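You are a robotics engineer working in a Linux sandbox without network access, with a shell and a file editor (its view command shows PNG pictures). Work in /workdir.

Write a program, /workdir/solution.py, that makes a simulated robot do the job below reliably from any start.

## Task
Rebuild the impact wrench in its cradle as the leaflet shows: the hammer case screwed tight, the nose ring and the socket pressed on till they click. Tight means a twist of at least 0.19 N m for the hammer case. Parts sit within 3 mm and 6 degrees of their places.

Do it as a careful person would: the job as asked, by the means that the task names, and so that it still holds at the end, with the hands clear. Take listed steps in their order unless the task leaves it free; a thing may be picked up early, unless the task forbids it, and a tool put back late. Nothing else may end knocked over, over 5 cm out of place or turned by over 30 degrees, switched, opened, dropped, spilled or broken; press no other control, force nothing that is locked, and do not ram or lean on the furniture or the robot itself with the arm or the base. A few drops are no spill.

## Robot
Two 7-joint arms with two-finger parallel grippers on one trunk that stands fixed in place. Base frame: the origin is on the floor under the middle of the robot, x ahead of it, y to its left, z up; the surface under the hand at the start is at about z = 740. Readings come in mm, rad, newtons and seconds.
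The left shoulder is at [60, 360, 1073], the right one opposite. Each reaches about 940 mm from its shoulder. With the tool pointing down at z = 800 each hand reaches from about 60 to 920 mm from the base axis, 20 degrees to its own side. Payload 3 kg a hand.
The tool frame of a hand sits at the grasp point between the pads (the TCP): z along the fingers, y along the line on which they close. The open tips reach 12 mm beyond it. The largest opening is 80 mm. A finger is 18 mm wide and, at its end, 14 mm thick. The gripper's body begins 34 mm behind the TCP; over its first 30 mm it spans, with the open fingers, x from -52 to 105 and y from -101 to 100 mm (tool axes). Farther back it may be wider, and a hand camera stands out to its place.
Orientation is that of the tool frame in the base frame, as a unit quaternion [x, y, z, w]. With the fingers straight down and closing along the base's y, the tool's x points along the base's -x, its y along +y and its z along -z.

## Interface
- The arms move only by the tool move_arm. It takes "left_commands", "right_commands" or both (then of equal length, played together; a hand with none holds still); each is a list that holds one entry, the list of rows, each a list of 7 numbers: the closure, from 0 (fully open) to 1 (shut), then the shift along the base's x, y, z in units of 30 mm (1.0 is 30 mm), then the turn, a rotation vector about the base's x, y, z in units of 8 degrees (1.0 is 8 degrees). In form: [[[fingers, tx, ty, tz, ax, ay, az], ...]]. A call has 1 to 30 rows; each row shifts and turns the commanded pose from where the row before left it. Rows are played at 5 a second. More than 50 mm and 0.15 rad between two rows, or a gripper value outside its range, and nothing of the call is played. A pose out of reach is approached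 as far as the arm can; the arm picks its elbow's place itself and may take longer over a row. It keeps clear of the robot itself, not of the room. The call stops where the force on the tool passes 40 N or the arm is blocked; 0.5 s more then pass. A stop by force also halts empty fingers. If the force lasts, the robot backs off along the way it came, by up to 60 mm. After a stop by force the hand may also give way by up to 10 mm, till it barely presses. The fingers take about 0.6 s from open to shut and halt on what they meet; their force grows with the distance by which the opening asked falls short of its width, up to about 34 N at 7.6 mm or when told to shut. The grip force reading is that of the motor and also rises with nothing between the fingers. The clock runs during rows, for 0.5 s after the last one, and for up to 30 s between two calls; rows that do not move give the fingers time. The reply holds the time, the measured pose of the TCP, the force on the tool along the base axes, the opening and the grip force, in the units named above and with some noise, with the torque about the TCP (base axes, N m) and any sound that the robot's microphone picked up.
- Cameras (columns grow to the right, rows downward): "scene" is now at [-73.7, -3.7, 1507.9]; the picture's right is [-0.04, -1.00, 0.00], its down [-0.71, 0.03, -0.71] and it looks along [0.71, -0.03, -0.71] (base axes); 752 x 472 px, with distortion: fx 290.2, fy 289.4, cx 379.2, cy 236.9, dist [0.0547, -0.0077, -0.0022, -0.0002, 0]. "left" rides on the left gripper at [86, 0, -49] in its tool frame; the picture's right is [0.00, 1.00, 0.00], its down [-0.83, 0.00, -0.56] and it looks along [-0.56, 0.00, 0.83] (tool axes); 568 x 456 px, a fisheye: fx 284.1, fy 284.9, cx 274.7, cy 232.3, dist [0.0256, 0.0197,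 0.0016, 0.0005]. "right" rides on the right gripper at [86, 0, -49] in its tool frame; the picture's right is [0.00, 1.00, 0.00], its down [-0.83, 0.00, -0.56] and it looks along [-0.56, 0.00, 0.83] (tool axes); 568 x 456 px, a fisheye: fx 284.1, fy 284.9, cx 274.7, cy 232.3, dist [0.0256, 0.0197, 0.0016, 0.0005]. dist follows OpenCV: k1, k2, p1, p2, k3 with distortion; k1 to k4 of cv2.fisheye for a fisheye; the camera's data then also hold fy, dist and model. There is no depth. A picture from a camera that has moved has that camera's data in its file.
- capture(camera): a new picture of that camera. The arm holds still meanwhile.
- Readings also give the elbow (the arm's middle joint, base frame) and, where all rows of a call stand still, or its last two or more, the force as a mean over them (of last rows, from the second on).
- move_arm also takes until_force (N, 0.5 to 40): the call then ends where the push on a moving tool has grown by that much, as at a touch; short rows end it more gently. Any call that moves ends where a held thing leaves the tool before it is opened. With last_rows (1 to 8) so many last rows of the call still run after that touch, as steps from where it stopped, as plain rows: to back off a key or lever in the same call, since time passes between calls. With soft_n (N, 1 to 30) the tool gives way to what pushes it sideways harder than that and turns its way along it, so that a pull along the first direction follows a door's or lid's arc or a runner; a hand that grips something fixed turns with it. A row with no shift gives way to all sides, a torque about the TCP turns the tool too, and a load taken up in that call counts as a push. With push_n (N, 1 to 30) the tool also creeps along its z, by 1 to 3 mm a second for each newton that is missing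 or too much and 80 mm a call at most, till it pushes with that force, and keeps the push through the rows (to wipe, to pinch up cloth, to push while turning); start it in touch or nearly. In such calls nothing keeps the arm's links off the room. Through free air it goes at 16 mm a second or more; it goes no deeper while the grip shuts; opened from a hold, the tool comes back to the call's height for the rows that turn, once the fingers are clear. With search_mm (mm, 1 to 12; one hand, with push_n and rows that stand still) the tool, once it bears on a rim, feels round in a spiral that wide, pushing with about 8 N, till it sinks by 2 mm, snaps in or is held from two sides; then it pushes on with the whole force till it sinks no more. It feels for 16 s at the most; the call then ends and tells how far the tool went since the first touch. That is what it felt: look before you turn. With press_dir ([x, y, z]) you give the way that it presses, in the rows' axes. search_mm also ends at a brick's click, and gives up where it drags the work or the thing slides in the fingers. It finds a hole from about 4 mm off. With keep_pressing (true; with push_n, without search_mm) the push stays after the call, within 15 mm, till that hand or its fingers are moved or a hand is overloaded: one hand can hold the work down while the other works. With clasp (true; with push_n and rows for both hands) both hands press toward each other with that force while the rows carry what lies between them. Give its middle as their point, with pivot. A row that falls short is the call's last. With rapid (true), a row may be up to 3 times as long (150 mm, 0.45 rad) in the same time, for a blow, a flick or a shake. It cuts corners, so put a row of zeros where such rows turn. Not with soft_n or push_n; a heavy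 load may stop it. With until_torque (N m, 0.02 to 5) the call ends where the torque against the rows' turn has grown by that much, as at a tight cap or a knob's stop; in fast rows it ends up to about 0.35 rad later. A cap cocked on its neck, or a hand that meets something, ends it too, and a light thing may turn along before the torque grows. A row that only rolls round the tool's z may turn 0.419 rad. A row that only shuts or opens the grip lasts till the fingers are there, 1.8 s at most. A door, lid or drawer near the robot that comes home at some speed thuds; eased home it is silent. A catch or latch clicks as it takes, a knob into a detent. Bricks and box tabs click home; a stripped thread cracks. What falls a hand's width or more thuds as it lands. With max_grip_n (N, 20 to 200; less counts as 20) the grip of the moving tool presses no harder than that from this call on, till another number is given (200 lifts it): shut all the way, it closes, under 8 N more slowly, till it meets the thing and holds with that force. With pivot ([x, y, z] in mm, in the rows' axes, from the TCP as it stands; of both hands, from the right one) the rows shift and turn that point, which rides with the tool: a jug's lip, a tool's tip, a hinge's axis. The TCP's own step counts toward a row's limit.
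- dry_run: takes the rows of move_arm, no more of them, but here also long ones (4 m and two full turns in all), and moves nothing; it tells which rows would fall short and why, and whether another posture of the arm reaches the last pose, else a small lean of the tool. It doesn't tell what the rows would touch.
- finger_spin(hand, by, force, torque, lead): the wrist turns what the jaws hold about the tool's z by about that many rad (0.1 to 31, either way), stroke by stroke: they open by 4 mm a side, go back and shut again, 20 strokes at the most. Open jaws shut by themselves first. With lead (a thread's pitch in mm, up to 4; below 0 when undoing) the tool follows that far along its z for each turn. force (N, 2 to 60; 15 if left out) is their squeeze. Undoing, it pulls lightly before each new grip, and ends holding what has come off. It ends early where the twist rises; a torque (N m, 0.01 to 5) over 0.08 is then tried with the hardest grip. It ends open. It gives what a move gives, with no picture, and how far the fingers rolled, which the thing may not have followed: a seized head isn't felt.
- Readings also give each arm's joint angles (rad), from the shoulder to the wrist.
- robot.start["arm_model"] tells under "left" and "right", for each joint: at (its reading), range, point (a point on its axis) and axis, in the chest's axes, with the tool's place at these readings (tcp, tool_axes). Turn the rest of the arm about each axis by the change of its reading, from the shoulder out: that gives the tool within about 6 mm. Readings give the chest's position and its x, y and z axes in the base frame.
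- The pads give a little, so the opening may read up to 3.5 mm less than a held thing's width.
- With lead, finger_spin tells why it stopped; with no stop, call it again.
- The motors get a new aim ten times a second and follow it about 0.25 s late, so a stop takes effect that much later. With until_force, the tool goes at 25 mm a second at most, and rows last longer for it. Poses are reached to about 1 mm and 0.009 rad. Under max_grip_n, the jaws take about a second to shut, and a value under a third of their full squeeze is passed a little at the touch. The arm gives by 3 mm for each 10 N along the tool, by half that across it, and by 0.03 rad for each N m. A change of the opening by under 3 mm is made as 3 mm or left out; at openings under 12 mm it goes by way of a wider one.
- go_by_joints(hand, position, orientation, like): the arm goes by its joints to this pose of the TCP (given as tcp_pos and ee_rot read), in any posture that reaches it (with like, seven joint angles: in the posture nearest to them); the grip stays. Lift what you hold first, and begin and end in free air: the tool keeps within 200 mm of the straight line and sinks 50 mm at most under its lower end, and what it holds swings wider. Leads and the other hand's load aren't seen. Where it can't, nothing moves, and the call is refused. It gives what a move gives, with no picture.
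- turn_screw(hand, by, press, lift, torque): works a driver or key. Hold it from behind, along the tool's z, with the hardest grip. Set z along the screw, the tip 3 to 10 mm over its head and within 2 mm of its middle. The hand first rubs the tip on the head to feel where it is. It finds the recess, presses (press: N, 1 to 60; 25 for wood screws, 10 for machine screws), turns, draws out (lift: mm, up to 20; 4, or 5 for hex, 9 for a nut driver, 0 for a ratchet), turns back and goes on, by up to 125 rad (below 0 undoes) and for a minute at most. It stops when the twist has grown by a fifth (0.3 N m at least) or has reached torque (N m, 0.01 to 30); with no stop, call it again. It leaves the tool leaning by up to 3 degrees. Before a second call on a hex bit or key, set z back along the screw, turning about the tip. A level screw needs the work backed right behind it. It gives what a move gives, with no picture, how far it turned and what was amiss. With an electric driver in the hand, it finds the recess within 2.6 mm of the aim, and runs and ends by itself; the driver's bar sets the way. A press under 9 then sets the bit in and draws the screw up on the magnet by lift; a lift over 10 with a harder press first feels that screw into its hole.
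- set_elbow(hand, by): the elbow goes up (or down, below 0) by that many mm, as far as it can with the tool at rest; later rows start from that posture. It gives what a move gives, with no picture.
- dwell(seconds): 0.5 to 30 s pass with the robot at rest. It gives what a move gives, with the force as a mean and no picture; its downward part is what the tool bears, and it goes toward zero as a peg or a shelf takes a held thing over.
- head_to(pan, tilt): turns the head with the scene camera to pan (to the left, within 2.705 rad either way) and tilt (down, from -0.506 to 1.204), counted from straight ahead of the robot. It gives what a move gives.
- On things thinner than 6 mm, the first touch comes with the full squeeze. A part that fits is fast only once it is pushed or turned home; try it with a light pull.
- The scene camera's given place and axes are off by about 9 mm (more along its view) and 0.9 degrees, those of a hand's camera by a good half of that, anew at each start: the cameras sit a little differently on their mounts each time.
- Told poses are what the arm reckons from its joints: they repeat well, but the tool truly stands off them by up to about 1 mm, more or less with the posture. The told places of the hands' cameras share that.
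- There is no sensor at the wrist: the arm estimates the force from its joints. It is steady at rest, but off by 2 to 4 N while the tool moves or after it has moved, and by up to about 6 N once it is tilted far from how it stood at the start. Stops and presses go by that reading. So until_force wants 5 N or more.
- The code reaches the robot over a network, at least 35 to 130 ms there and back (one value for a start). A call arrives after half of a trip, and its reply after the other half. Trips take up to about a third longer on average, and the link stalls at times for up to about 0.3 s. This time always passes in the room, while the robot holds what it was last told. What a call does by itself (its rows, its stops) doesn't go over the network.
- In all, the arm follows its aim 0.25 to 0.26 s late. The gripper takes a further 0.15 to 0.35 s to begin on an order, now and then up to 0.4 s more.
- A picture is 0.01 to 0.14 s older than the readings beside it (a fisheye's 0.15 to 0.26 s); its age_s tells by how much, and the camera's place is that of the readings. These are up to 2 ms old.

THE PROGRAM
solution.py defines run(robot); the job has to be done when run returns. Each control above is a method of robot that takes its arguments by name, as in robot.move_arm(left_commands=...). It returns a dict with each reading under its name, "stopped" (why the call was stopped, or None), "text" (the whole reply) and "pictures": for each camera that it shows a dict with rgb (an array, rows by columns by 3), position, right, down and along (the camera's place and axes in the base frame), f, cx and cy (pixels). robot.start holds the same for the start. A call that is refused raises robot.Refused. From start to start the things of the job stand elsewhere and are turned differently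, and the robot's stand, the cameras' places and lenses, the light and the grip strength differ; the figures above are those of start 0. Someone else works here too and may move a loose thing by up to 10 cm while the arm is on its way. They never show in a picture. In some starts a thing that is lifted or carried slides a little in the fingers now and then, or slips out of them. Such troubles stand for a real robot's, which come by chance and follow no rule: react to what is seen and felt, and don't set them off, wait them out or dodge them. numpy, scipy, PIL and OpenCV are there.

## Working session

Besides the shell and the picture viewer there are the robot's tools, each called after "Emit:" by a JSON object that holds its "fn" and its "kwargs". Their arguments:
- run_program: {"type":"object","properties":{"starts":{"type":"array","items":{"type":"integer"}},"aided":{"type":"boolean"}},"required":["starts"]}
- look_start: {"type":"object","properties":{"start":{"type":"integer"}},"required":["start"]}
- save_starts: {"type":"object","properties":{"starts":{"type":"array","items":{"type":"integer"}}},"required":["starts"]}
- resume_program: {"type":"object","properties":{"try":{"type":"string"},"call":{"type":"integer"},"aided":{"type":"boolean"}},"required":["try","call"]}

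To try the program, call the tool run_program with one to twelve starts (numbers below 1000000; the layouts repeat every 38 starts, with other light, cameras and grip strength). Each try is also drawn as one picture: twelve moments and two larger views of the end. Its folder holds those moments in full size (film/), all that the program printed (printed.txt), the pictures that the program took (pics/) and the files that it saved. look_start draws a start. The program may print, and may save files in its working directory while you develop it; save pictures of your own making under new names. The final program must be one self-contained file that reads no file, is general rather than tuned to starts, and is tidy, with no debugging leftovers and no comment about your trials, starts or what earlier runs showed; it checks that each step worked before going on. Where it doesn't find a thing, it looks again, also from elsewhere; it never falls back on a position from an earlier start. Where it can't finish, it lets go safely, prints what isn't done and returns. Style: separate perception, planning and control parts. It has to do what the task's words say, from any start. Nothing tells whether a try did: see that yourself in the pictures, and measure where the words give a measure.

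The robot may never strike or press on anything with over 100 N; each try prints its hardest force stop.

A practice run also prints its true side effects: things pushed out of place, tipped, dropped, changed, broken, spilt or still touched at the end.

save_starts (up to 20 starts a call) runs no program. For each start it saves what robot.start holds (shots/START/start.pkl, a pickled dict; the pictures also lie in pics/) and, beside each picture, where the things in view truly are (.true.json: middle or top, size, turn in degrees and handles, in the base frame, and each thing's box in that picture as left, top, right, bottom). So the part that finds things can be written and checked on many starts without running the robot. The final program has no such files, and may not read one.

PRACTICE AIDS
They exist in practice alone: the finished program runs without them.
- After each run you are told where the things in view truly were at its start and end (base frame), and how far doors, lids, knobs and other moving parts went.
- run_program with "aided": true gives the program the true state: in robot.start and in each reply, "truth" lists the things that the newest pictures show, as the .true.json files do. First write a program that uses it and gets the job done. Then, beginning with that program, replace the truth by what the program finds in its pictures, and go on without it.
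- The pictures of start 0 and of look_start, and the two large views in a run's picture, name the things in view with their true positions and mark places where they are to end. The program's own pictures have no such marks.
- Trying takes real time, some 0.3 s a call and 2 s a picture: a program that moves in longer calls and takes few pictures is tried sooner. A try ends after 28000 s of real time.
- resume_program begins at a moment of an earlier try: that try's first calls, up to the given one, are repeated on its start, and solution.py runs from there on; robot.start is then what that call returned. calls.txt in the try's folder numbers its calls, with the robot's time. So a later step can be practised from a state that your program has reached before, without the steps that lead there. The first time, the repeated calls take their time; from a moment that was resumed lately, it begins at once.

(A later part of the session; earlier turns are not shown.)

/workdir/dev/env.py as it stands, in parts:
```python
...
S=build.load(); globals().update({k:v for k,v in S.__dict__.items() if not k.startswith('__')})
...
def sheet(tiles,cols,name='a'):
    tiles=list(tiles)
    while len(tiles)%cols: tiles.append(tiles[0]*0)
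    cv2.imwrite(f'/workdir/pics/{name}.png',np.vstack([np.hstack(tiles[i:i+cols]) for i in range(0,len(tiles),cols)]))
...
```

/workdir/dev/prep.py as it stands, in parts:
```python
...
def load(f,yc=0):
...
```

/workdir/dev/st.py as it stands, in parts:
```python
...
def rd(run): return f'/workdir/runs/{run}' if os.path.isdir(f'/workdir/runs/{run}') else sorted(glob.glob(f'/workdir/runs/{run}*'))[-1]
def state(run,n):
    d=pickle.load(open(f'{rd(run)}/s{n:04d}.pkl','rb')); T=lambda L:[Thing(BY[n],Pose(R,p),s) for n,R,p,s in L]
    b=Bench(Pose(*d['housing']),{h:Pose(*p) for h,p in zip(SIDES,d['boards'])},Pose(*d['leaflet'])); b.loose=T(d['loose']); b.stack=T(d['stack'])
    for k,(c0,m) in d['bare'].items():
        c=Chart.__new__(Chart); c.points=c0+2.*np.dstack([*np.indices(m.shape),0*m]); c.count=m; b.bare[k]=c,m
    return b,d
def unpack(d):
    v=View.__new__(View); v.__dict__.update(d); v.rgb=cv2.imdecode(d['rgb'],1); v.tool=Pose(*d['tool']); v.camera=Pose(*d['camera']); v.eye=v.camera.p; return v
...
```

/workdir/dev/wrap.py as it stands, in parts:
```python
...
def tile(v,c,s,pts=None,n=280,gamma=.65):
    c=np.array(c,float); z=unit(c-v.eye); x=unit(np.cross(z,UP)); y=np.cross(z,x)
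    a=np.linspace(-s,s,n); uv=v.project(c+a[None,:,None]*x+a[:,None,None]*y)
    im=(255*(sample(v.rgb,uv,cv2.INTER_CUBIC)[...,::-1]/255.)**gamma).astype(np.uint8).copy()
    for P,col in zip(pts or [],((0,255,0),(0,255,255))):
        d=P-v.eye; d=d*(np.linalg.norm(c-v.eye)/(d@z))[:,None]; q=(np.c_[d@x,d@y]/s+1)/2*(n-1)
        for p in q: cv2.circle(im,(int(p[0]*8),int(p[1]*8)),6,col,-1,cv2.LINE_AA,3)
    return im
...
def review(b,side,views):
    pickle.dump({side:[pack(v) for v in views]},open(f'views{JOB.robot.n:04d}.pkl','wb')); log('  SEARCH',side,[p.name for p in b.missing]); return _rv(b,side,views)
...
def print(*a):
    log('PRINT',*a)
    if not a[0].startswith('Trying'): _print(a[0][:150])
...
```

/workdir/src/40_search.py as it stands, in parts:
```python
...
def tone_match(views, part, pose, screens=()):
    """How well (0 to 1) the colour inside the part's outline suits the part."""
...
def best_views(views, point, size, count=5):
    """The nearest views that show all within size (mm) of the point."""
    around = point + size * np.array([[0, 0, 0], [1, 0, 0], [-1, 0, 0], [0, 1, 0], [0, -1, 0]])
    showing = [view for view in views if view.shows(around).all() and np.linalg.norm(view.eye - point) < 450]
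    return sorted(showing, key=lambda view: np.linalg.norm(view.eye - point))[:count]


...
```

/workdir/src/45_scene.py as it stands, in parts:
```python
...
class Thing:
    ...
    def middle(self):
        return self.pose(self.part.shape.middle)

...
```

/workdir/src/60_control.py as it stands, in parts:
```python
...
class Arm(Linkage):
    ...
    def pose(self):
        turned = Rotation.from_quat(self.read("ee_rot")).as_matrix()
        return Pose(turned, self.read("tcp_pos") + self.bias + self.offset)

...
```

```bash
cd /workdir && cat src/49_bench.py src/40_search.py; sed -n '/^def find_parts/,$p' src/45_scene.py
```

```text
class Bench:
    """What is known: the housing, the fixed things, the loose parts and those built in so far."""

    def __init__(self, housing, boards, leaflet):
        self.housing, self.boards = housing, boards
        self.fixtures = [(HOUSING, housing), (HANDLE, housing), (LEAFLET, leaflet)]
        self.loose, self.stack, self.barred = [], [], []
        self.bare = {}

    @property
    def grounds(self):
        """What parts may lie on, besides the table."""
        return [(BOARDS[side], pose) for side, pose in self.boards.items()] + [(BASE_PLATE, self.housing)]

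    @cached_property
    def ground(self):
        return Relief(self.grounds + self.fixtures, self.housing.p[1] - WALL_FROM_BORE)

    @property
    def work(self):
        """The housing and all that is in it."""
        return [(HOUSING, self.housing)] + [thing.solid for thing in self.stack]

    def relief(self, more=(), but=None):
        solids = [thing.solid for thing in self.loose + self.stack if thing is not but] + list(more)
        return Relief(solids, self.ground.wall_y, self.ground, self.barred)

    def screens(self, thing):
        """The solids that may hide a thing."""
        near = [other.solid for other in self.loose + self.stack
                if other is not thing and np.linalg.norm((other.middle - thing.middle)[:2]) < 130]
        return near + self.grounds + self.fixtures[:2]

    def neighbours(self, thing):
        """The loose things that may keep the fingers from a thing, the nearest first."""
        gaps = {other: other.part.shape.distance(other.pose.local(thing.pose(thing.part.shape.skin))).min()
                for other in self.loose if other is not thing}
        return [other for other in sorted(gaps, key=gaps.get) if gaps[other] < 50]

    def side_of(self, point):
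        return "left" if point[1] > self.housing.p[1] else "right"

    def area(self, side):
        """The box (x from, x to, y from, y to) in which an arm looks for parts."""
        x, y = self.housing.p[:2]
        return (x - 190, x + 330, *sorted([y - 20 * SIDES[side], y + 620 * SIDES[side]]))

    @property
    def next_part(self):
        return STEPS[len(self.stack)]

    @property
    def missing(self):
        """The parts that are neither built in nor known to lie somewhere."""
        return list((Counter(STEPS[len(self.stack):]) - Counter(thing.part for thing in self.loose)).elements())

    def add(self, thing, home, fast):
        """Counts a thing as built in if it is fast and at home, else as loose. Tells which."""
        done = fast and is_home(thing, home)
        (self.stack if done else self.loose).append(thing)
        return done

    def verify_stack(self, views):
        """Takes the tallest part, and those after it, off the stack if it no longer stands there."""
        if views and self.stack and not self.latest(CASE.name):
            tallest = max(self.stack, key=lambda thing: thing.pose.p[2] + thing.part.shape.height)
            others = [(HOUSING, self.housing)] + [thing.solid for thing in self.stack if thing is not tallest]
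            if refit(views, tallest, others, (0.5, 0.5, 0.5), (0.5, 0.5, 3)).score < 0.25:
                del self.stack[self.stack.index(tallest):]

    def explore(self, side, views, wanted, tumbled):
        """Adds those of the wanted parts that the views show to the loose ones, and notes the bare places."""
        def odd():
            return oddness(chart, self.grounds, self.fixtures + [thing.solid for thing in self.loose + self.stack])

        chart = Chart(views, self.area(side), TABLE + 13, self.work + self.fixtures[1:])
        self.loose += find_parts(views, chart, odd(), wanted, tumbled, self.housing)
        self.bare[side] = chart, (cv2.GaussianBlur(odd(), (0, 0), 2.5) < 0.5) & (chart.count > 1)

    def review(self, side, views):
        """Finds the board anew, forgets the things that are gone from their places and searches for what is missing."""
        board = find_board(views, half_chart(views, self.housing, side), BOARDS[side])
        if board.score > 0.3:
            self.boards[side] = board.pose
            vars(self).pop("ground", None)
        for thing in list(self.loose):
            near = best_views(views, thing.middle, 0.5 * thing.part.shape.radius)
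            if len(near) > 1 and self.side_of(thing.middle) == side:
                self.loose.remove(thing)
                seen = refit(near, thing, ())
                still_there = seen.score * tone_match(near, seen.part, seen.pose) > max(0.36, 0.6 * thing.score)
                if still_there and seen.part in self.missing:
                    self.loose.append(seen)
        self.explore(side, views, self.missing, True)

    def waiting_places(self, arm, thing, relief):
        """Lists of poses in which a part could be put down, the better ones first."""
        shape = thing.part.shape
        for tilt in thing.part.rests + (thing.pose.tilt,):
            radius = shape.radius if tilt else np.linalg.norm(shape.skin[:, :2], axis=1).max()
            for spot in free_spots(arm, *self.bare[arm.side], relief, radius):
                yield rests(arm, thing, spot, tilt)

    def latest(self, name):
        return next((thing for thing in reversed(self.stack) if thing.part.name == name), None)

    def entry(self, part, home):
        """How far above its home a part is just clear of the work."""
        return max(0.0, -self.relief().gap(home(part.shape.skin), 3))

    def homes(self, part):
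        """The poses in which a part is in its place, one for each way that it may be turned."""
        mate = self.latest(part.mate)
        middle = mate.pose(mate.part.shape.height * UP) if mate else self.housing.p
        yaw = self.housing.yaw + (part.yaw or 0)
        if part is PLANET:
            taken = [thing.middle for thing in self.stack if thing.part is PLANET]
            pins = [mate.pose((*pin, mate.part.shape.height)) for pin in PINS]
            middle = max((pin for pin in pins if all(np.linalg.norm((pin - p)[:2]) > 8 for p in taken)),
                         key=lambda pin: pin @ level(yaw))
        elif part in (CAM_SHAFT, SOCKET):
            yaw = mate.pose.yaw
        place = (*middle[:2], self.housing.p[2] + part.seat)
        period = {SOCKET: 90, PLANET: 5}.get(part, part.shape.period or 15)
        return [Pose(turn(UP, yaw + more), place) for more in range(0, 360, period)]
# ======================================================================
# Perception: searching for a part
# ======================================================================

class Patch:
    """The edges that a view shows around a point, at 1 pixel a mm, sorted by their direction."""

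    DIRECTIONS = 12

    def __init__(self, view, middle, half):
        ahead = unit(middle - view.eye)
        across = unit(np.cross(ahead, view.camera.R[:, 1]))
        self.frame = Pose(np.array([across, np.cross(ahead, across), ahead]).T, view.eye)
        self.depth, self.half = np.linalg.norm(middle - view.eye), half
        u, v = np.meshgrid(*[np.arange(-half, half + 1.0)] * 2)
        pixels = view.project(self.frame(np.dstack([u, v, np.full(u.shape, self.depth)])))
        image = sample(view.smooth, pixels, cv2.INTER_CUBIC)
        dx, dy = (cv2.Sobel(image, -1, *order) / 8 for order in ((1, 0), (0, 1)))
        xx, xy, yy = (dx * dx).mean(-1), (dx * dy).mean(-1), (dy * dy).mean(-1)
        angle = 0.5 * np.arctan2(2 * xy, xx - yy)
        slope = np.sqrt(xx + yy)
        step, grid = np.dstack([np.cos(angle), np.sin(angle)]), np.dstack([u, v]) + half
        crest = (slope >= sample(slope, grid + step)) & (slope >= sample(slope, grid - step))
        contrast = slope / (image.mean(-1) + 25)
        clear = crest * view.framed(pixels) * contrast / (contrast + 0.05)
        layers = []
        for k in range(self.DIRECTIONS):
            layer = (255 * clear * np.cos(angle - k * np.pi / self.DIRECTIONS) ** 12).astype(np.uint8)
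            layers.append(cv2.GaussianBlur(cv2.dilate(layer, np.ones((3, 3), np.uint8)), (0, 0), 1.1))
        self.layers = np.array(layers)

    def project(self, points):
        q = self.frame.local(points)
        return q[..., :2] * self.depth / q[..., 2:] + self.half

    def votes(self, points, tangents, span):
        """How well (0 to 255) each set of edge points meets edges, for shifts of -span to span pixels in twos."""
        pixels = self.project(points)
        along = self.project(points + tangents) - pixels
        layer = np.rint(np.arctan2(along[..., 0], -along[..., 1]) * self.DIRECTIONS / np.pi).astype(int) % self.DIRECTIONS
        windows = sliding_window_view(self.layers, (2 * span + 1,) * 2, (1, 2))[..., ::2, ::2]
        corner = np.clip(np.rint(pixels).astype(int) - span, 0, windows.shape[1] - 1)
        return windows[layer, corner[..., 1], corner[..., 0]].sum(1, dtype=np.uint16) // points.shape[1]


@lru_cache(maxsize=None)
def aspect(shape, slant, bearing, count=56):
    """Evenly spread edge points (from the middle) and tangents, as seen from one direction."""
    sight = turn(UP, bearing) @ turn((0, 1, 0), slant) @ UP
    points, tangents = shape.outline(shape.middle + 280 * sight, 0.8)
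    seen_length = np.cumsum(np.linalg.norm(np.cross(tangents, sight), axis=1))
    chosen = np.searchsorted(seen_length, (np.arange(count) + 0.5) / count * seen_length[-1])
    return np.array([points[chosen] - shape.middle, tangents[chosen]]) @ turn(UP, bearing)


@lru_cache(maxsize=None)
def attitudes(part, tumbled):
    """The ways in which a part may be turned at rest; a tumbled one may also be upside down."""
    shape = part.shape
    tilts = [0, 8, 15, 22, 29] + [tilt + more for tilt in part.lying_tilts for more in (-10, 0, 11)]
    if tumbled:
        tilts += [40, 52] + [tilt + more for tilt in part.lying_tilts for more in (-23, 23)]
        tilts += [180, 170, 160, 150] * (not part.two_way)
    spacing, found = np.clip(260 / shape.radius, 6, 12), []
    for tilt in tilts:
        rolls = np.arange(0, shape.period or 1, 20) if part is not ANVIL or not 60 < tilt < 120 else [0]
        ways = np.linspace(0, 360, max(1, round(360 * np.sin(np.radians(tilt)) / spacing)), endpoint=False)
        found += [turn(UP, way) @ turn((0, 1, 0), tilt) @ turn(UP, roll) for way in ways for roll in rolls]
    return np.array(found)


def rough_poses(views, shape, turns, middles, shifts, count=3):
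    """The likeliest poses among the turns, each with its middle moved by one of the shifts.

    The first three differ in their axes, further ones in their axes or their places.
    """
    axes, span = turns[:, :, 2], 2 * int(0.45 * np.linalg.norm(shifts, axis=1).max() + 1.5)
    half = int(1.1 * shape.radius + np.linalg.norm(middles - middles.mean(0), axis=1).max() / 2) + span + 6
    total = np.zeros((len(turns), len(shifts)), np.uint16)
    for view in views:
        patch = Patch(view, middles.mean(0), half)
        sight = unit(view.eye - middles)
        own = np.einsum("nij,ni->nj", turns, sight)
        slants = 6 * np.rint(np.degrees(np.arccos(own[:, 2])) / 6).astype(int)
        bearings = 10 * np.rint(np.degrees(np.arctan2(own[:, 1], own[:, 0])) / 10).astype(int) % (shape.period or 10)
        edges = np.array([aspect(shape, *key) for key in zip(slants.tolist(), bearings.tolist())])
        side = unit(np.cross(axes, sight))
        frames = np.stack([np.cross(side, axes), side, axes], 1)
        votes = patch.votes(edges[:, 0] @ frames + middles[:, None], edges[:, 1] @ frames, span)
        cell = np.clip(np.rint((patch.project(middles.mean(0) + shifts) - patch.half + span) / 2), 0, span).astype(int)
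        total += votes[:, cell[:, 1], cell[:, 0]]
    best, fresh, found = total.max(1), np.ones(len(turns), bool), []
    for rank in range(count):
        k = np.argmax(best * (fresh | (rank > 2)))
        shift, alike = shifts[total[k].argmax()], axes @ axes[k] > 0.97
        pose = Pose(turns[k], middles[k] + shift - turns[k] @ shape.middle)
        found.append(Fit(pose, best[k] / (255 * len(views) * shape.clarity)))
        total[np.ix_(alike, np.linalg.norm(shifts - shift, axis=1) < 4)] = 0
        best[alike], fresh[alike] = total[alike].max(1), False
    return found


def resting_poses(views, shape, turns, around, lows, reach, count=3):
    """Rough poses with the middle within reach (mm) of around and the lowest point at one of the lows."""
    drops = -((shape.skin - shape.middle) @ turns[:, 2].T).min(0)
    middles = np.c_[np.tile(around[:2], (len(turns), 1)), np.mean(lows) + drops]
    steps = np.arange(-reach, reach + 0.1, 1.5)
    shifts = np.stack(np.meshgrid(steps, steps, lows - np.mean(lows)), -1).reshape(-1, 3)
    return rough_poses(views, shape, turns, middles, shifts, count)


def tones(rgb):
    """Brightness, warmth and yellowness, each on a log scale."""
    r, g, b = np.moveaxis(np.log(np.maximum(rgb, 0) + 6), -1, 0)
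    return np.stack([(r + g + b) / 3, r - b, g - (r + b) / 2], -1)


def tone_match(views, part, pose, screens=()):
    """How well (0 to 1) the colour inside the part's outline suits the part."""
    shape, seen = part.shape, [np.zeros((0, 3))]
    middle, spread = pose(shape.middle), np.linspace(-1.3, 1.3, 32) * shape.radius
    for view in views:
        ahead = unit(middle - view.eye)
        across = unit(np.cross(ahead, view.camera.R[:, 1]))
        points = middle + ahead * shape.radius + spread[:, None, None] * across + spread[:, None] * np.cross(ahead, across)
        points = points.reshape(-1, 3)
        points = points[shape.hides(pose.local(points), pose.local(view.eye), -0.8) & view.shows(points)]
        if screens and len(points):
            along = points[:, None] + unit(view.eye - points)[:, None] * np.arange(2.2 * shape.radius, 0, -1.5)[:, None]
            inside = shape.distance(pose.local(along.reshape(-1, 3))).reshape(len(points), -1) < 0.5
            points = along[np.arange(len(points)), inside.argmax(1)]
            points = points[~screened(view, points, screens)]
        if len(points):
            seen.append(tones(sample(view.smooth, view.project(points)[None]))[0] - view.table_tone)
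    seen = np.vstack(seen)
    if not len(seen):
        return 0.0
    off = np.linalg.norm((np.median(seen, 0) - part.tone) / (0.5, 0.3, 0.12))
    return float(np.exp(-0.5 * max(off - 1.3, 0) ** 2))


def credit(views, part, pose):
    """How believable (0 to 1) a pose is by the part's colour, its way up and its depth in the table."""
    sunk = TABLE - pose(part.shape.skin)[:, 2].min()
    upturned = pose.tilt > 130 and not part.two_way
    return tone_match(views, part, pose) * np.clip(1.5 - sunk / 4, 0, 1) * (0.85 if upturned else 1)


def best_views(views, point, size, count=5):
    """The nearest views that show all within size (mm) of the point."""
    around = point + size * np.array([[0, 0, 0], [1, 0, 0], [-1, 0, 0], [0, 1, 0], [0, -1, 0]])
    showing = [view for view in views if view.shows(around).all() and np.linalg.norm(view.eye - point) < 450]
    return sorted(showing, key=lambda view: np.linalg.norm(view.eye - point))[:count]


def match_part(views, part, around, lows, tumbled, screens, count=3):
    """A few fits of a part whose middle is near around; their scores include the colour."""
    fits, reach = [], 12 if part.shape.radius < 40 else 21
    for rough in resting_poses(views, part.shape, attitudes(part, tumbled), around, lows, reach, count):
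        if rough.score * tone_match(views, part, rough.pose) > 0.2:
            fit = fit_pose(views, part.shape, rough.pose, (3, 3, 3), (8, 8, 8), screens=screens,
                           reaches=(4, 3, 2, 1.5, 1.5), step=2.0)
            fits.append(Fit(fit.pose, fit.score * credit(views, part, fit.pose)))
    return fits
def find_parts(views, chart, odd, wanted, tumbled, housing):
    """Explains the odd places of the chart, the oddest first, by the wanted parts."""
    lows, guesses, left = TABLE + np.arange(0, 19, 1.5), [], odd.copy()
    likeness = {part: odd * (np.linalg.norm((chart.tone - part.tone) / (0.6, 0.35, 0.14), axis=-1) < 1.6)
                for part in wanted}
    for _ in range(45):
        found = choose_things(guesses, wanted)
        blurred = cv2.GaussianBlur(left, (0, 0), 2.5)
        if blurred.max() < 0.3 or sum(thing.score > 0.42 for thing in found) == len(wanted):
            break
        spot, here = chart.points[np.unravel_index(blurred.argmax(), blurred.shape)], []
        for part, like in likeness.items():
            around = gather(chart.points, np.minimum(like, 1) * (left > 0), spot, part.shape.radius)
            near = [] if around is None else best_views(views, around, 0.5 * part.shape.radius)
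            if len(near) > 1:
                fits = match_part(near, part, around, lows, tumbled, [(HOUSING, housing), (HANDLE, housing)])
                here += [Thing(part, fit.pose, fit.score) for fit in sorted(fits, key=lambda fit: fit.score)[-1:]
                         if np.linalg.norm((fit.pose(part.shape.middle) - housing.p)[:2]) > 35]
        guesses += here
        left[np.linalg.norm(chart.points - spot, axis=-1) < 14] = 0
        best = max(here, key=lambda thing: thing.score, default=None)
        if best and best.score > 0.38:
            left[chart.under(*best.solid, 8 + 0.2 * best.part.shape.height)] = 0
    return choose_things(guesses, wanted)


def gather(points, weights, spot, radius):
    """The middle of the weights near the spot, or None if they are too few for a thing of this size."""
    for size in (1.7, 1.25, 1.1):
        near = weights * (np.linalg.norm(points - spot, axis=-1) < size * radius)
        if 4 * near.sum() < 0.2 * radius ** 2:
            return None
        spot = np.tensordot(near, points, 2) / near.sum()
    return spot


def choose_things(guesses, wanted):
    """The best guesses that do not overlap, no more of a kind than are wanted."""
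    chosen = []
    for guess in sorted(guesses, key=lambda thing: -thing.score):
        room = wanted.count(guess.part) - sum(thing.part is guess.part for thing in chosen)
        if guess.score > 0.28 and room > 0 and not any(guess.overlaps(thing) for thing in chosen):
            chosen.append(guess)
    return chosen
```

```bash
cd /workdir/dev && sed -n '/^class Chart/,/^def find_parts/p' ../src/45_scene.py | head -110; cat > t49.py <<'E'
from st import *
run,n,side=sys.argv[1],int(sys.argv[2]),sys.argv[3]; c=np.array([float(x) for x in sys.argv[4:7]]); s=float(sys.argv[7]) if len(sys.argv)>7 else 50
V=[unpack(v) for v in pickle.load(open(rd(run)+(f'/views{n:04d}.pkl' if n else '/views.pkl'),'rb'))[side]]
sheet([tile(v,c,s,n=300) for v in best_views(V,c,5,4)],4)
E
ls ../runs/033_start31/views* ../runs/033_start24/views* ../runs/033_start29/views*; python3 t49.py 033_start31 428 right 685 -337 768; cp ../pics/a.png ../pics/b.png; python3 t49.py 033_start24 443 right 662 -56 768 70; cp ../pics/a.png ../pics/c.png;  python3 t49.py 033_start29 0 right 775 -215 796 80; cp ../pics/a.png ../pics/d.png; python3 t49.py 033_start26 0 left 881 292 753 70; python3 -c "
import cv2,numpy as np
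cv2.imwrite('/workdir/pics/a.png',np.vstack([cv2.imread(f'/workdir/pics/{k}.png') for k in 'bcda']))"
```

```text
class Chart:
    """The tones that several views show on a level plane, on a grid of 2 mm."""

    def __init__(self, views, box, height, screens=()):
        x, y = np.meshgrid(np.arange(box[0], box[1], 2.0), np.arange(box[2], box[3], 2.0), indexing="ij")
        self.points = np.dstack([x, y, np.full(x.shape, height)])
        layers = []
        for view in views:
            layer = tones(sample(view.smooth, view.project(self.points))) - view.table_tone
            seen = np.linalg.norm(self.points - view.eye, axis=-1) < 400
            seen[seen] = view.shows(self.points[seen])
            seen[seen] = ~screened(view, self.points[seen], screens, 4)
            layer[~seen] = np.nan
            layers.append(layer)
        self.layers = np.array(layers)
        self.count = np.isfinite(self.layers[..., 0]).sum(0)
        self.tone = self.median(self.layers)

    def median(self, layers):
        """The median over the views that show a cell, 0 where none does."""
        index = (np.maximum(self.count - 1, 0) // 2).reshape(1, *self.count.shape, *[1] * (layers.ndim - 3))
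        return np.nan_to_num(np.take_along_axis(np.sort(layers, 0), index, 0)[0])

    def at(self, image, points):
        """The values of a map on this grid at some points, 0 beyond its border."""
        return sample(np.pad(image.astype(np.float32), 1), (points[..., 1::-1] - self.points[0, 0, 1::-1]) / 2 + 1)

    def under(self, shape, pose, margin):
        """The cells that a solid covers."""
        cells = np.rint((pose(shape.fine_skin)[:, :2] - self.points[0, 0, :2]) / 2).astype(int)
        cells = cells[((cells >= 0) & (cells < self.count.shape)).all(1)]
        cover = np.zeros(self.count.shape, np.uint8)
        cover[cells[:, 0], cells[:, 1]] = 1
        return cv2.dilate(cover, disc(margin / 2)) > 0

    def table_tone(self):
        """The commonest tone, which is the table's."""
        seen = self.tone[self.count > 1]
        return np.median(seen[seen[:, 0] < np.percentile(seen[:, 0], 75)], 0)


TONE_SPREAD = np.array([0.3, 0.13, 0.06])


def half_chart(views, housing, side):
    """A chart of one half of the bench, at about the height of its board."""
    x, y, _ = housing.p
    return Chart(views, (x - 180, x + 335, *sorted(y + SIDES[side] * np.array([20, 560]))), TABLE + 6)


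def find_board(views, chart, shape):
    """The fit of a parts board, which is paler and warmer than the table."""
    pale = (chart.tone[..., 0] > 0.22) & (chart.tone[..., 1] > 0.08)
    cover = cv2.blur(pale.astype(np.float32), (105, 125), borderType=cv2.BORDER_CONSTANT)
    middle = chart.points[np.unravel_index(cover.argmax(), cover.shape)]
    starts = [Pose(turn(UP, yaw), (*middle[:2], TABLE)) for yaw in (-10, -5, 0, 5, 10)]
    return max((fit_pose(views, shape, start, (20, 20, 0.1), (0.01, 0.01, 5), reaches=(12, 9, 6, 3, 1.5), step=8)
                for start in starts), key=lambda fit: fit.score)


def find_leaflet(charts, housing):
    """The pose of the leaflet's stand, from the line where the table's tone gives way to paper."""
    def foot(x, yaw):
        line = np.array([x, housing.p[1], TABLE]) + np.arange(-400, 400, 4)[:, None] * level(yaw + 90)
        beside = line + np.array([3, 6, 9, -3, -6, -9])[:, None, None] * level(yaw)
        steps = sum(chart.at(paper, beside) for chart, paper in zip(charts, papers))
        contrast = np.convolve(np.sum(steps[:3] - steps[3:], 0) - 1, np.ones(LEAFLET_WIDTH // 4), "same")
        return Fit(Pose(turn(UP, yaw) @ turn((0, 1, 0), -LEAFLET_SLOPE), line[50 + contrast[50:-50].argmax()]),
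                   contrast[50:-50].max())

    papers = [(chart.tone[..., 0] > 0.25) & (chart.tone[..., 1] < 0.08) for chart in charts]
    feet = [foot(housing.p[0] + x, yaw) for x, yaw in product(range(200, 340, 3), range(-24, 25, 2))]
    return max(feet, key=lambda fit: fit.score).pose


def oddness(chart, grounds, solids):
    """For each cell, how unlike the bare table, board or cradle it looks; 0 under the known solids."""
    covered = np.any([chart.under(*solid, 7) for solid in solids], 0)
    off = np.linalg.norm(chart.layers / TONE_SPREAD, axis=-1)
    for ground in grounds:
        on = chart.under(*ground, 0)
        if np.sum(on & ~covered & (chart.count > 1)) > 200:
            tone = np.median(chart.tone[on & ~covered & (chart.count > 1)], 0)
            own, on = np.linalg.norm((chart.layers - tone) / TONE_SPREAD, axis=-1), on.astype(np.uint8)
            off = np.where(cv2.erode(on, disc(2)), own, np.where(cv2.dilate(on, disc(2)), np.minimum(off, own), off))
    glitter = chart.median(np.abs(chart.layers[..., 0] - chart.tone[..., 0])) / 0.2
    return (np.clip(chart.median(off) + glitter - 1.0, 0, 2.5) * (chart.count > 1) * ~covered).astype(np.float32)


def find_parts(views, chart, odd, wanted, tumbled, housing):
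../runs/033_start24/views.pkl
../runs/033_start24/views0104.pkl
../runs/033_start24/views0443.pkl
../runs/033_start29/views.pkl
../runs/033_start29/views0338.pkl
../runs/033_start29/views0378.pkl
../runs/033_start29/views0433.pkl
../runs/033_start29/views0489.pkl
../runs/033_start29/views0546.pkl
../runs/033_start29/views0571.pkl
../runs/033_start29/views0596.pkl
../runs/033_start31/views.pkl
../runs/033_start31/views0065.pkl
../runs/033_start31/views0205.pkl
../runs/033_start31/views0428.pkl
../runs/033_start31/views0457.pkl
../runs/033_start31/views0482.pkl
../runs/033_start31/views0507.pkl
../runs/033_start31/views0534.pkl
../runs/033_start31/views0561.pkl
```

View /workdir/pics/a.png

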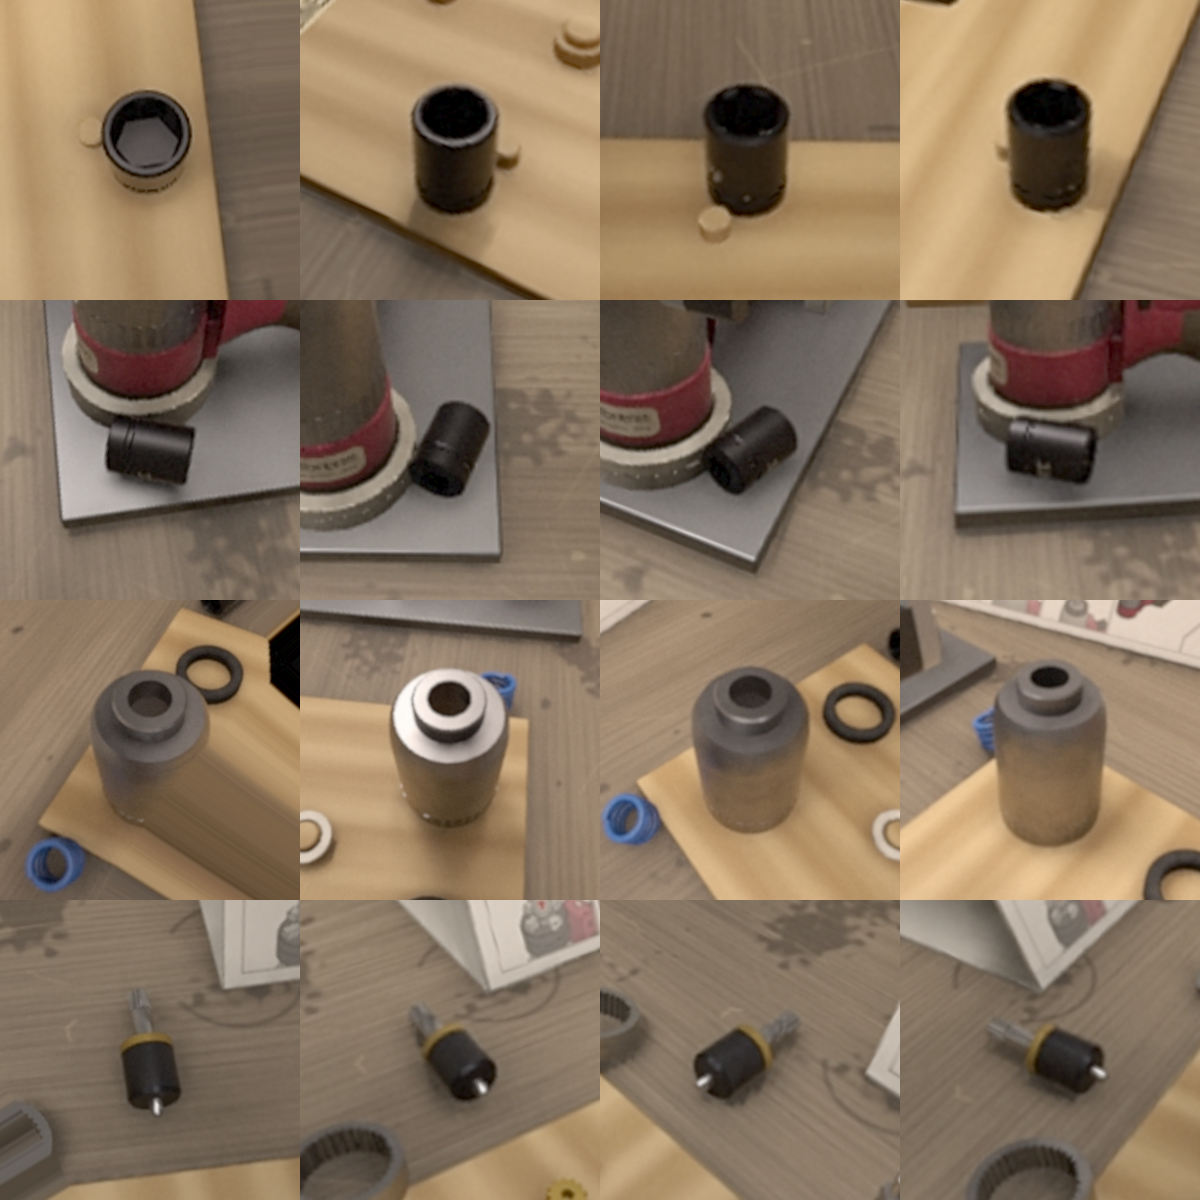

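```bash
cd /workdir/dev && cat > t50.py <<'E'
# review offline: RUN STATE VIEWS side
from st import *
run,sn,vn,side=sys.argv[1],int(sys.argv[2]),int(sys.argv[3]),sys.argv[4]
b,d=state(run,sn)
V=[unpack(v) for v in pickle.load(open(rd(run)+(f'/views{vn:04d}.pkl' if vn else '/views.pkl'),'rb'))[side]]
drop=sys.argv[5:] 
b.loose=[t for t in b.loose if t.part.name not in drop]
print([t.part.name for t in b.loose],[p.name for p in b.missing])
_m=S.match_part
def m(views,part,around,*a):
    f=_m(views,part,around,*a); print('  try',part.name,around.round(),[(x.pose(part.shape.middle).round(),round(x.pose.tilt),round(x.score,2),round(tone_match(views,part,x.pose),2)) for x in f]); return f
S.match_part=m
_f=S.find_parts
def f(views,chart,odd,wanted,*a):
    like=odd * (np.linalg.norm((chart.tone - wanted[0].tone) / (0.6, 0.35, 0.14), axis=-1) < 1.6)
    cv2.imwrite('/workdir/pics/a.png',cv2.resize(np.hstack([np.clip(chart.tone[...,0]*60+128,0,255),odd*100,like*100]).astype(np.uint8)[::-1],None,fx=1.4,fy=1.4))
    return _f(views,chart,odd,wanted,*a)
S.find_parts=f
b.review(side,V); print([(t.part.name,t.middle.round(),round(t.score,2)) for t in b.loose])
E
python3 t50.py 033_start31 404 428 right; grep -A3 "found socket" ../runs/033_start31/log.txt | head -3
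```

```text
[] ['socket']
  try socket [ 902. -508.  753.] []
  try socket [ 964. -458.  753.] []
  try socket [ 964. -458.  753.] []
  try socket [ 699. -365.  753.] [(array([ 687., -354.,  764.]), 46, np.float64(0.21), 0.94)]
  try socket [ 901. -510.  753.] []
  try socket [ 964. -458.  753.] []
  try socket [ 902. -508.  753.] []
  try socket [ 704. -367.  753.] []
  try socket [ 964. -458.  753.] []
  try socket [ 964. -454.  753.] []
  try socket [689. -84. 753.] []
  try socket [728. -82. 753.] []
  try socket [ 715. -368.  753.] []
  try socket [ 899. -517.  753.] []
  try socket [756. -82. 753.] []
  try socket [808. -82. 753.] []
  try socket [653. -83. 753.] []
  try socket [669. -84. 753.] []
  try socket [841. -82. 753.] []
  try socket [ 477. -414.  753.] []
  try socket [775. -82. 753.] []
[]
  found socket [ 675. -402.  754.] t90 s0.73
  found hammer [ 594. -343.  763.] t1 s0.69
  found spring seat [ 637. -187.  761.] t1 s0.61
```

View /workdir/pics/a.png

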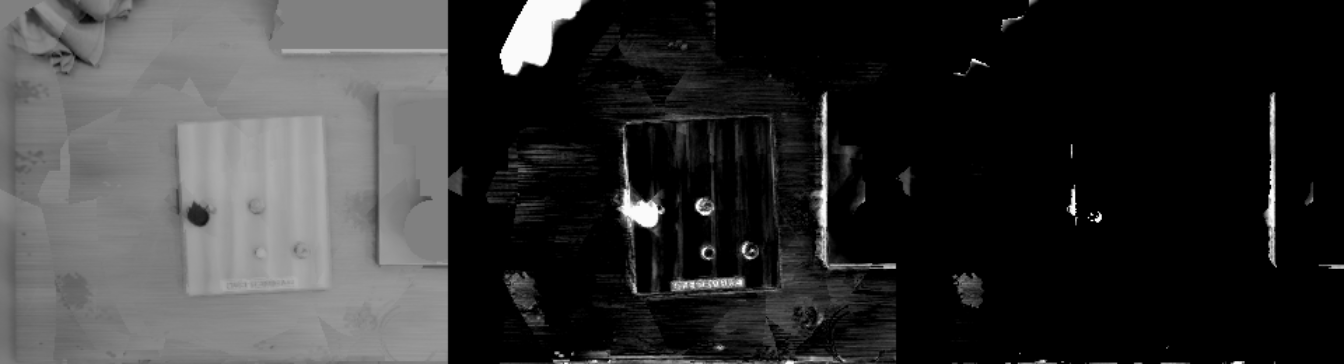

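```bash
cd /workdir/dev && grep "found hammer case\|rec hammer \|reach_f hammer" ../runs/033_start29/log.txt | head -20; ls ../runs/033_start29/s03*; python3 t50.py 033_start29 312 338 right "hammer case" | cut -c1-260 | head -30; grep -n "^CASE" -A8 ../src/20_models.py
```

```text
  found hammer case [745. -63. 777.] t92 s0.32
  rec hammer [ 617.85 -319.24  771.04] t180.0@101 y-118.2 s0.54
  reach_f hammer [ 617.93 -319.01  771.04] t180.0@-153 y94.0 s0.56
  rec hammer [569.64 -61.04 739.86] t0.0@-162 y62.6 s0.60
  reach_f hammer [569.85 -61.19 739.85] t0.0@171 y62.6 s0.59
  rec hammer  [767.11 -90.28 781.64] t75.8@90 y90.4 s0.24
  rec hammer  [617.71   4.3  837.32] t91.1@-0 y-0.1 s0.38
  rec hammer  [616.23   3.43 836.73] t90.4@0 y0.1 s0.37
  reach_f hammer  [615.74   2.5  836.73] t90.4@0 y0.1 s0.13
  found hammer case [664.  57. 773.] t98 s0.28
  rec hammer  [652.66  -7.59 787.5 ] t105.4@90 y89.7 s0.33
  reach_f hammer  [652.37  -7.45 787.5 ] t105.4@90 y89.8 s0.21
  rec hammer  [637.89  79.68 775.54] t93.1@-90 y-90.0 s0.38
  reach_f hammer  [639.06  80.92 775.54] t93.1@-90 y-90.0 s0.17
  rec hammer  [639.28  79.04 775.11] t94.1@-90 y-90.1 s0.35
  reach_f hammer  [639.2   79.85 775.12] t94.1@-90 y-90.1 s0.15
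  rec hammer  [664.63  11.5  745.45] t3.5@-114 y-90.1 s0.45
  found hammer case [645.  52. 768.] t90 s0.31
  rec hammer  [638.47  84.85 768.58] t80.0@-90 y-90.6 s0.36
  reach_f hammer  [639.66  85.29 768.58] t80.0@-90 y-90.6 s0.14
../runs/033_start29/s0308.pkl
../runs/033_start29/s0312.pkl
../runs/033_start29/s0338.pkl
../runs/033_start29/s0342.pkl
../runs/033_start29/s0349.pkl
../runs/033_start29/s0354.pkl
../runs/033_start29/s0378.pkl
../runs/033_start29/s0385.pkl
../runs/033_start29/s0391.pkl
../runs/033_start29/s0397.pkl
['nose ring', 'socket'] ['hammer case']
  try hammer case [ 828. -233.  753.] [(array([ 808., -233.,  808.]), 52, np.float64(0.12), 1.0), (array([ 810., -223.,  798.]), 40, np.float64(0.13), 1.0), (array([ 832., -231.,  788.]), 113, np.float64(0.13), 1.0)]
  try hammer case [ 835. -238.  753.] [(array([ 831., -231.,  784.]), 114, np.float64(0.12), 1.0), (array([ 814., -234.,  800.]), 50, np.float64(0.12), 1.0), (array([ 816., -247.,  796.]), 113, np.float64(0.1), 1.0)]
  try hammer case [ 836. -237.  753.] [(array([ 814., -236.,  799.]), 50, np.float64(0.13), 1.0), (array([ 821., -240.,  794.]), 112, np.float64(0.12), 1.0), (array([ 831., -222.,  788.]), 114, np.float64(0.13), 1.0)]
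  try hammer case [ 835. -235.  753.] [(array([ 814., -233.,  802.]), 52, np.float64(0.13), 1.0), (array([ 823., -241.,  793.]), 112, np.float64(0.12), 1.0), (array([ 839., -215.,  799.]), 40, np.float64(0.09), 1.0)]
  try hammer case [ 833. -230.  753.] [(array([ 812., -225.,  806.]), 52, np.float64(0.11), 1.0), (array([ 831., -230.,  788.]), 113, np.float64(0.12), 1.0), (array([ 833., -211.,  807.]), 37, np.float64(0.15), 1.0)]
  try hammer case [ 830. -215.  753.] [(array([ 810., -231.,  807.]), 52, np.float64(0.11), 1.0), (array([ 828., -232.,  794.]), 110, np.float64(0.13), 1.0), (array([ 808., -202.,  810.]), 52, np.float64(0.1), 1.0)]
  try hammer case [ 845. -248.  753.] [(array([ 829., -237.,  780.]), 116, np.float64(0.09), 1.0)]
  try hammer case [ 835. -218.  753.] [(array([ 825., -239.,  795.]), 111, np.float64(0.1), 1.0), (array([ 814., -229.,  802.]), 53, np.float64(0.11), 1.0), (array([ 826., -215.,  797.]), 112, np.float64(0.13), 1.0)]
  try hammer case [ 846. -247.  753.] [(array([ 826., -226.,  790.]), 116, np.float64(0.13), 1.0)]
  try hammer case [ 847. -244.  753.] [(array([ 828., -237.,  780.]), 114, np.float64(0.11), 1.0)]
  try hammer case [ 661. -103.  753.] [(array([ 668., -118.,  771.]), 89, np.float64(0.16), 1.0), (array([ 671., -119.,  777.]), 100, np.float64(0.12), 1.0), (array([ 666., -118.,  770.]), 88, np.float64(0.15), 1.0)]
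  try hammer case [ 490. -373.  753.] [(array([ 505., -375.,  793.]), 102, np.float64(0.09), 1.0)]
  try hammer case [ 697. -104.  753.] [(array([ 706., -126.,  789.]), 81, np.float64(0.16), 1.0), (array([ 703., -126.,  788.]), 100, np.float64(0.15), 1.0), (array([ 715., -126.,  789.]), 99, np.float64(0.16), 1.0)]
  try hammer case [ 842. -212.  753.] [(array([ 825., -233.,  790.]), 113, np.float64(0.08), 1.0), (array([ 824., -211.,  796.]), 113, np.float64(0.14), 1.0)]
  try hammer case [ 827. -182.  753.] [(array([ 835., -161.,  810.]), 52, np.float64(0.12), 1.0), (array([ 811., -174.,  791.]), 113, np.float64(0.12), 1.0), (array([ 840., -174.,  787.]), 99, np.float64(0.17), 1.0)]
  try hammer case [ 853. -250.  753.] []
  try hammer case [ 546. -167.  753.] [(array([ 534., -188.,  771.]), 89, np.float64(0.12), 1.0), (array([ 532., -187.,  776.]), 98, np.float64(0.12), 1.0), (array([ 560., -186.,  781.]), 89, np.float64(0.1), 0.96)]
  try hammer case [ 538. -214.  753.] [(array([ 527., -220.,  789.]), 68, np.float64(0.18), 1.0), (array([ 524., -219.,  775.]), 93, np.float64(0.2), 1.0), (array([ 535., -235.,  774.]), 91, np.float64(0.13), 1.0)]
  try hammer case [ 840. -204.  753.] [(array([ 825., -221.,  796.]), 112, np.float64(0.1), 1.0), (array([ 826., -184.,  795.]), 30, np.float64(0.11), 1.0), (array([ 849., -181.,  791.]), 102, np.float64(0.14), 0.99)]
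  try hammer case [ 529. -107.  753.] [(array([ 534., -126.,  771.]), 89, np.float64(0.15), 1.0), (array([ 524., -116.,  769.]), 89, np.float64(0.1), 1.0), (array([ 529., -116.,  773.]), 102, np.float64(0.1), 1.0)]
  try hammer case [ 859. -247.  753.] []
  try hammer case [ 856. -232.  753.] []
  try hammer case [ 555. -266.  753.] [(array([ 555., -284.,  791.]), 79, np.float64(0.12), 1.0), (array([ 536., -271.,  774.]), 101, np.float64(0.15), 1.0), (array([ 538., -271.,  778.]), 80, np.float64(0.13), 1.0)]
  try hammer case [ 604. -108.  753.] [(array([ 612., -123.,  783.]), 93, np.float64(0.12), 1.0), (array([ 616., -117.,  772.]), 86, np.float64(0.13), 1.0), (array([ 609., -126.,  773.]), 90, np.float64(0.09), 1.0)]
  try hammer case [ 760. -109.  753.] [(array([ 777., -129.,  789.]), 68, np.float64(0.12), 1.0), (array([ 767., -128.,  795.]), 81, np.float64(0.2), 1.0), (array([ 765., -125.,  783.]), 103, np.float64(0.18), 1.0)]
  try hammer case [ 536. -131.  753.] [(array([ 534., -151.,  771.]), 89, np.float64(0.15), 1.0)]
  try hammer case [ 551. -505.  753.] []
  try hammer case [ 805. -117.  753.] [(array([ 785., -138.,  777.]), 112, np.float64(0.16), 1.0), (array([ 784., -137.,  784.]), 69, np.float64(0.14), 1.0), (array([ 802., -126.,  792.]), 69, np.float64(0.15), 1.0)]
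[('nose ring', array([ 775., -310.,  755.]), 0.73), ('socket', array([ 798., -400.,  754.]), 0.63)]
149:CASE = Part("hammer case", Shape(
150-    tubes=[(28.1, 29.7, 0, 10), (25.2, 29.5, 10, 45), (25.2, 28.4, 45, 76), (10, 23.4, 76, 84), (10, 17.1, 84, 93.4)],
151-    rims=[(29.5, 0), (28.3, 76), (17.1, 93.2), (10, 93.4)],
152-    walls=[(29.95, 1, 29.9, 20), (29.75, 20, 29.4, 45), (29.4, 45, 28.5, 75), (17.1, 84, 17.1, 93)],
153-    clarity=0.8),
154-    tone=(-0.36, -0.21, -0.03), waist=(58, 10, 76), holds=(79, 72), seat=-9, fall=10, rests=(0, 90))
155-NOSE_RING = Part("nose ring", Shape(
156-    tubes=[(17, 24.6, 1, 9.5), (18, 23, 0, 11)], rims=[(24.6, 1.2), (24.6, 9.3), (17, 9.5), (16.9, 1.2)],
157-    walls=[(24.85, 1, 24.85, 10)]),
```

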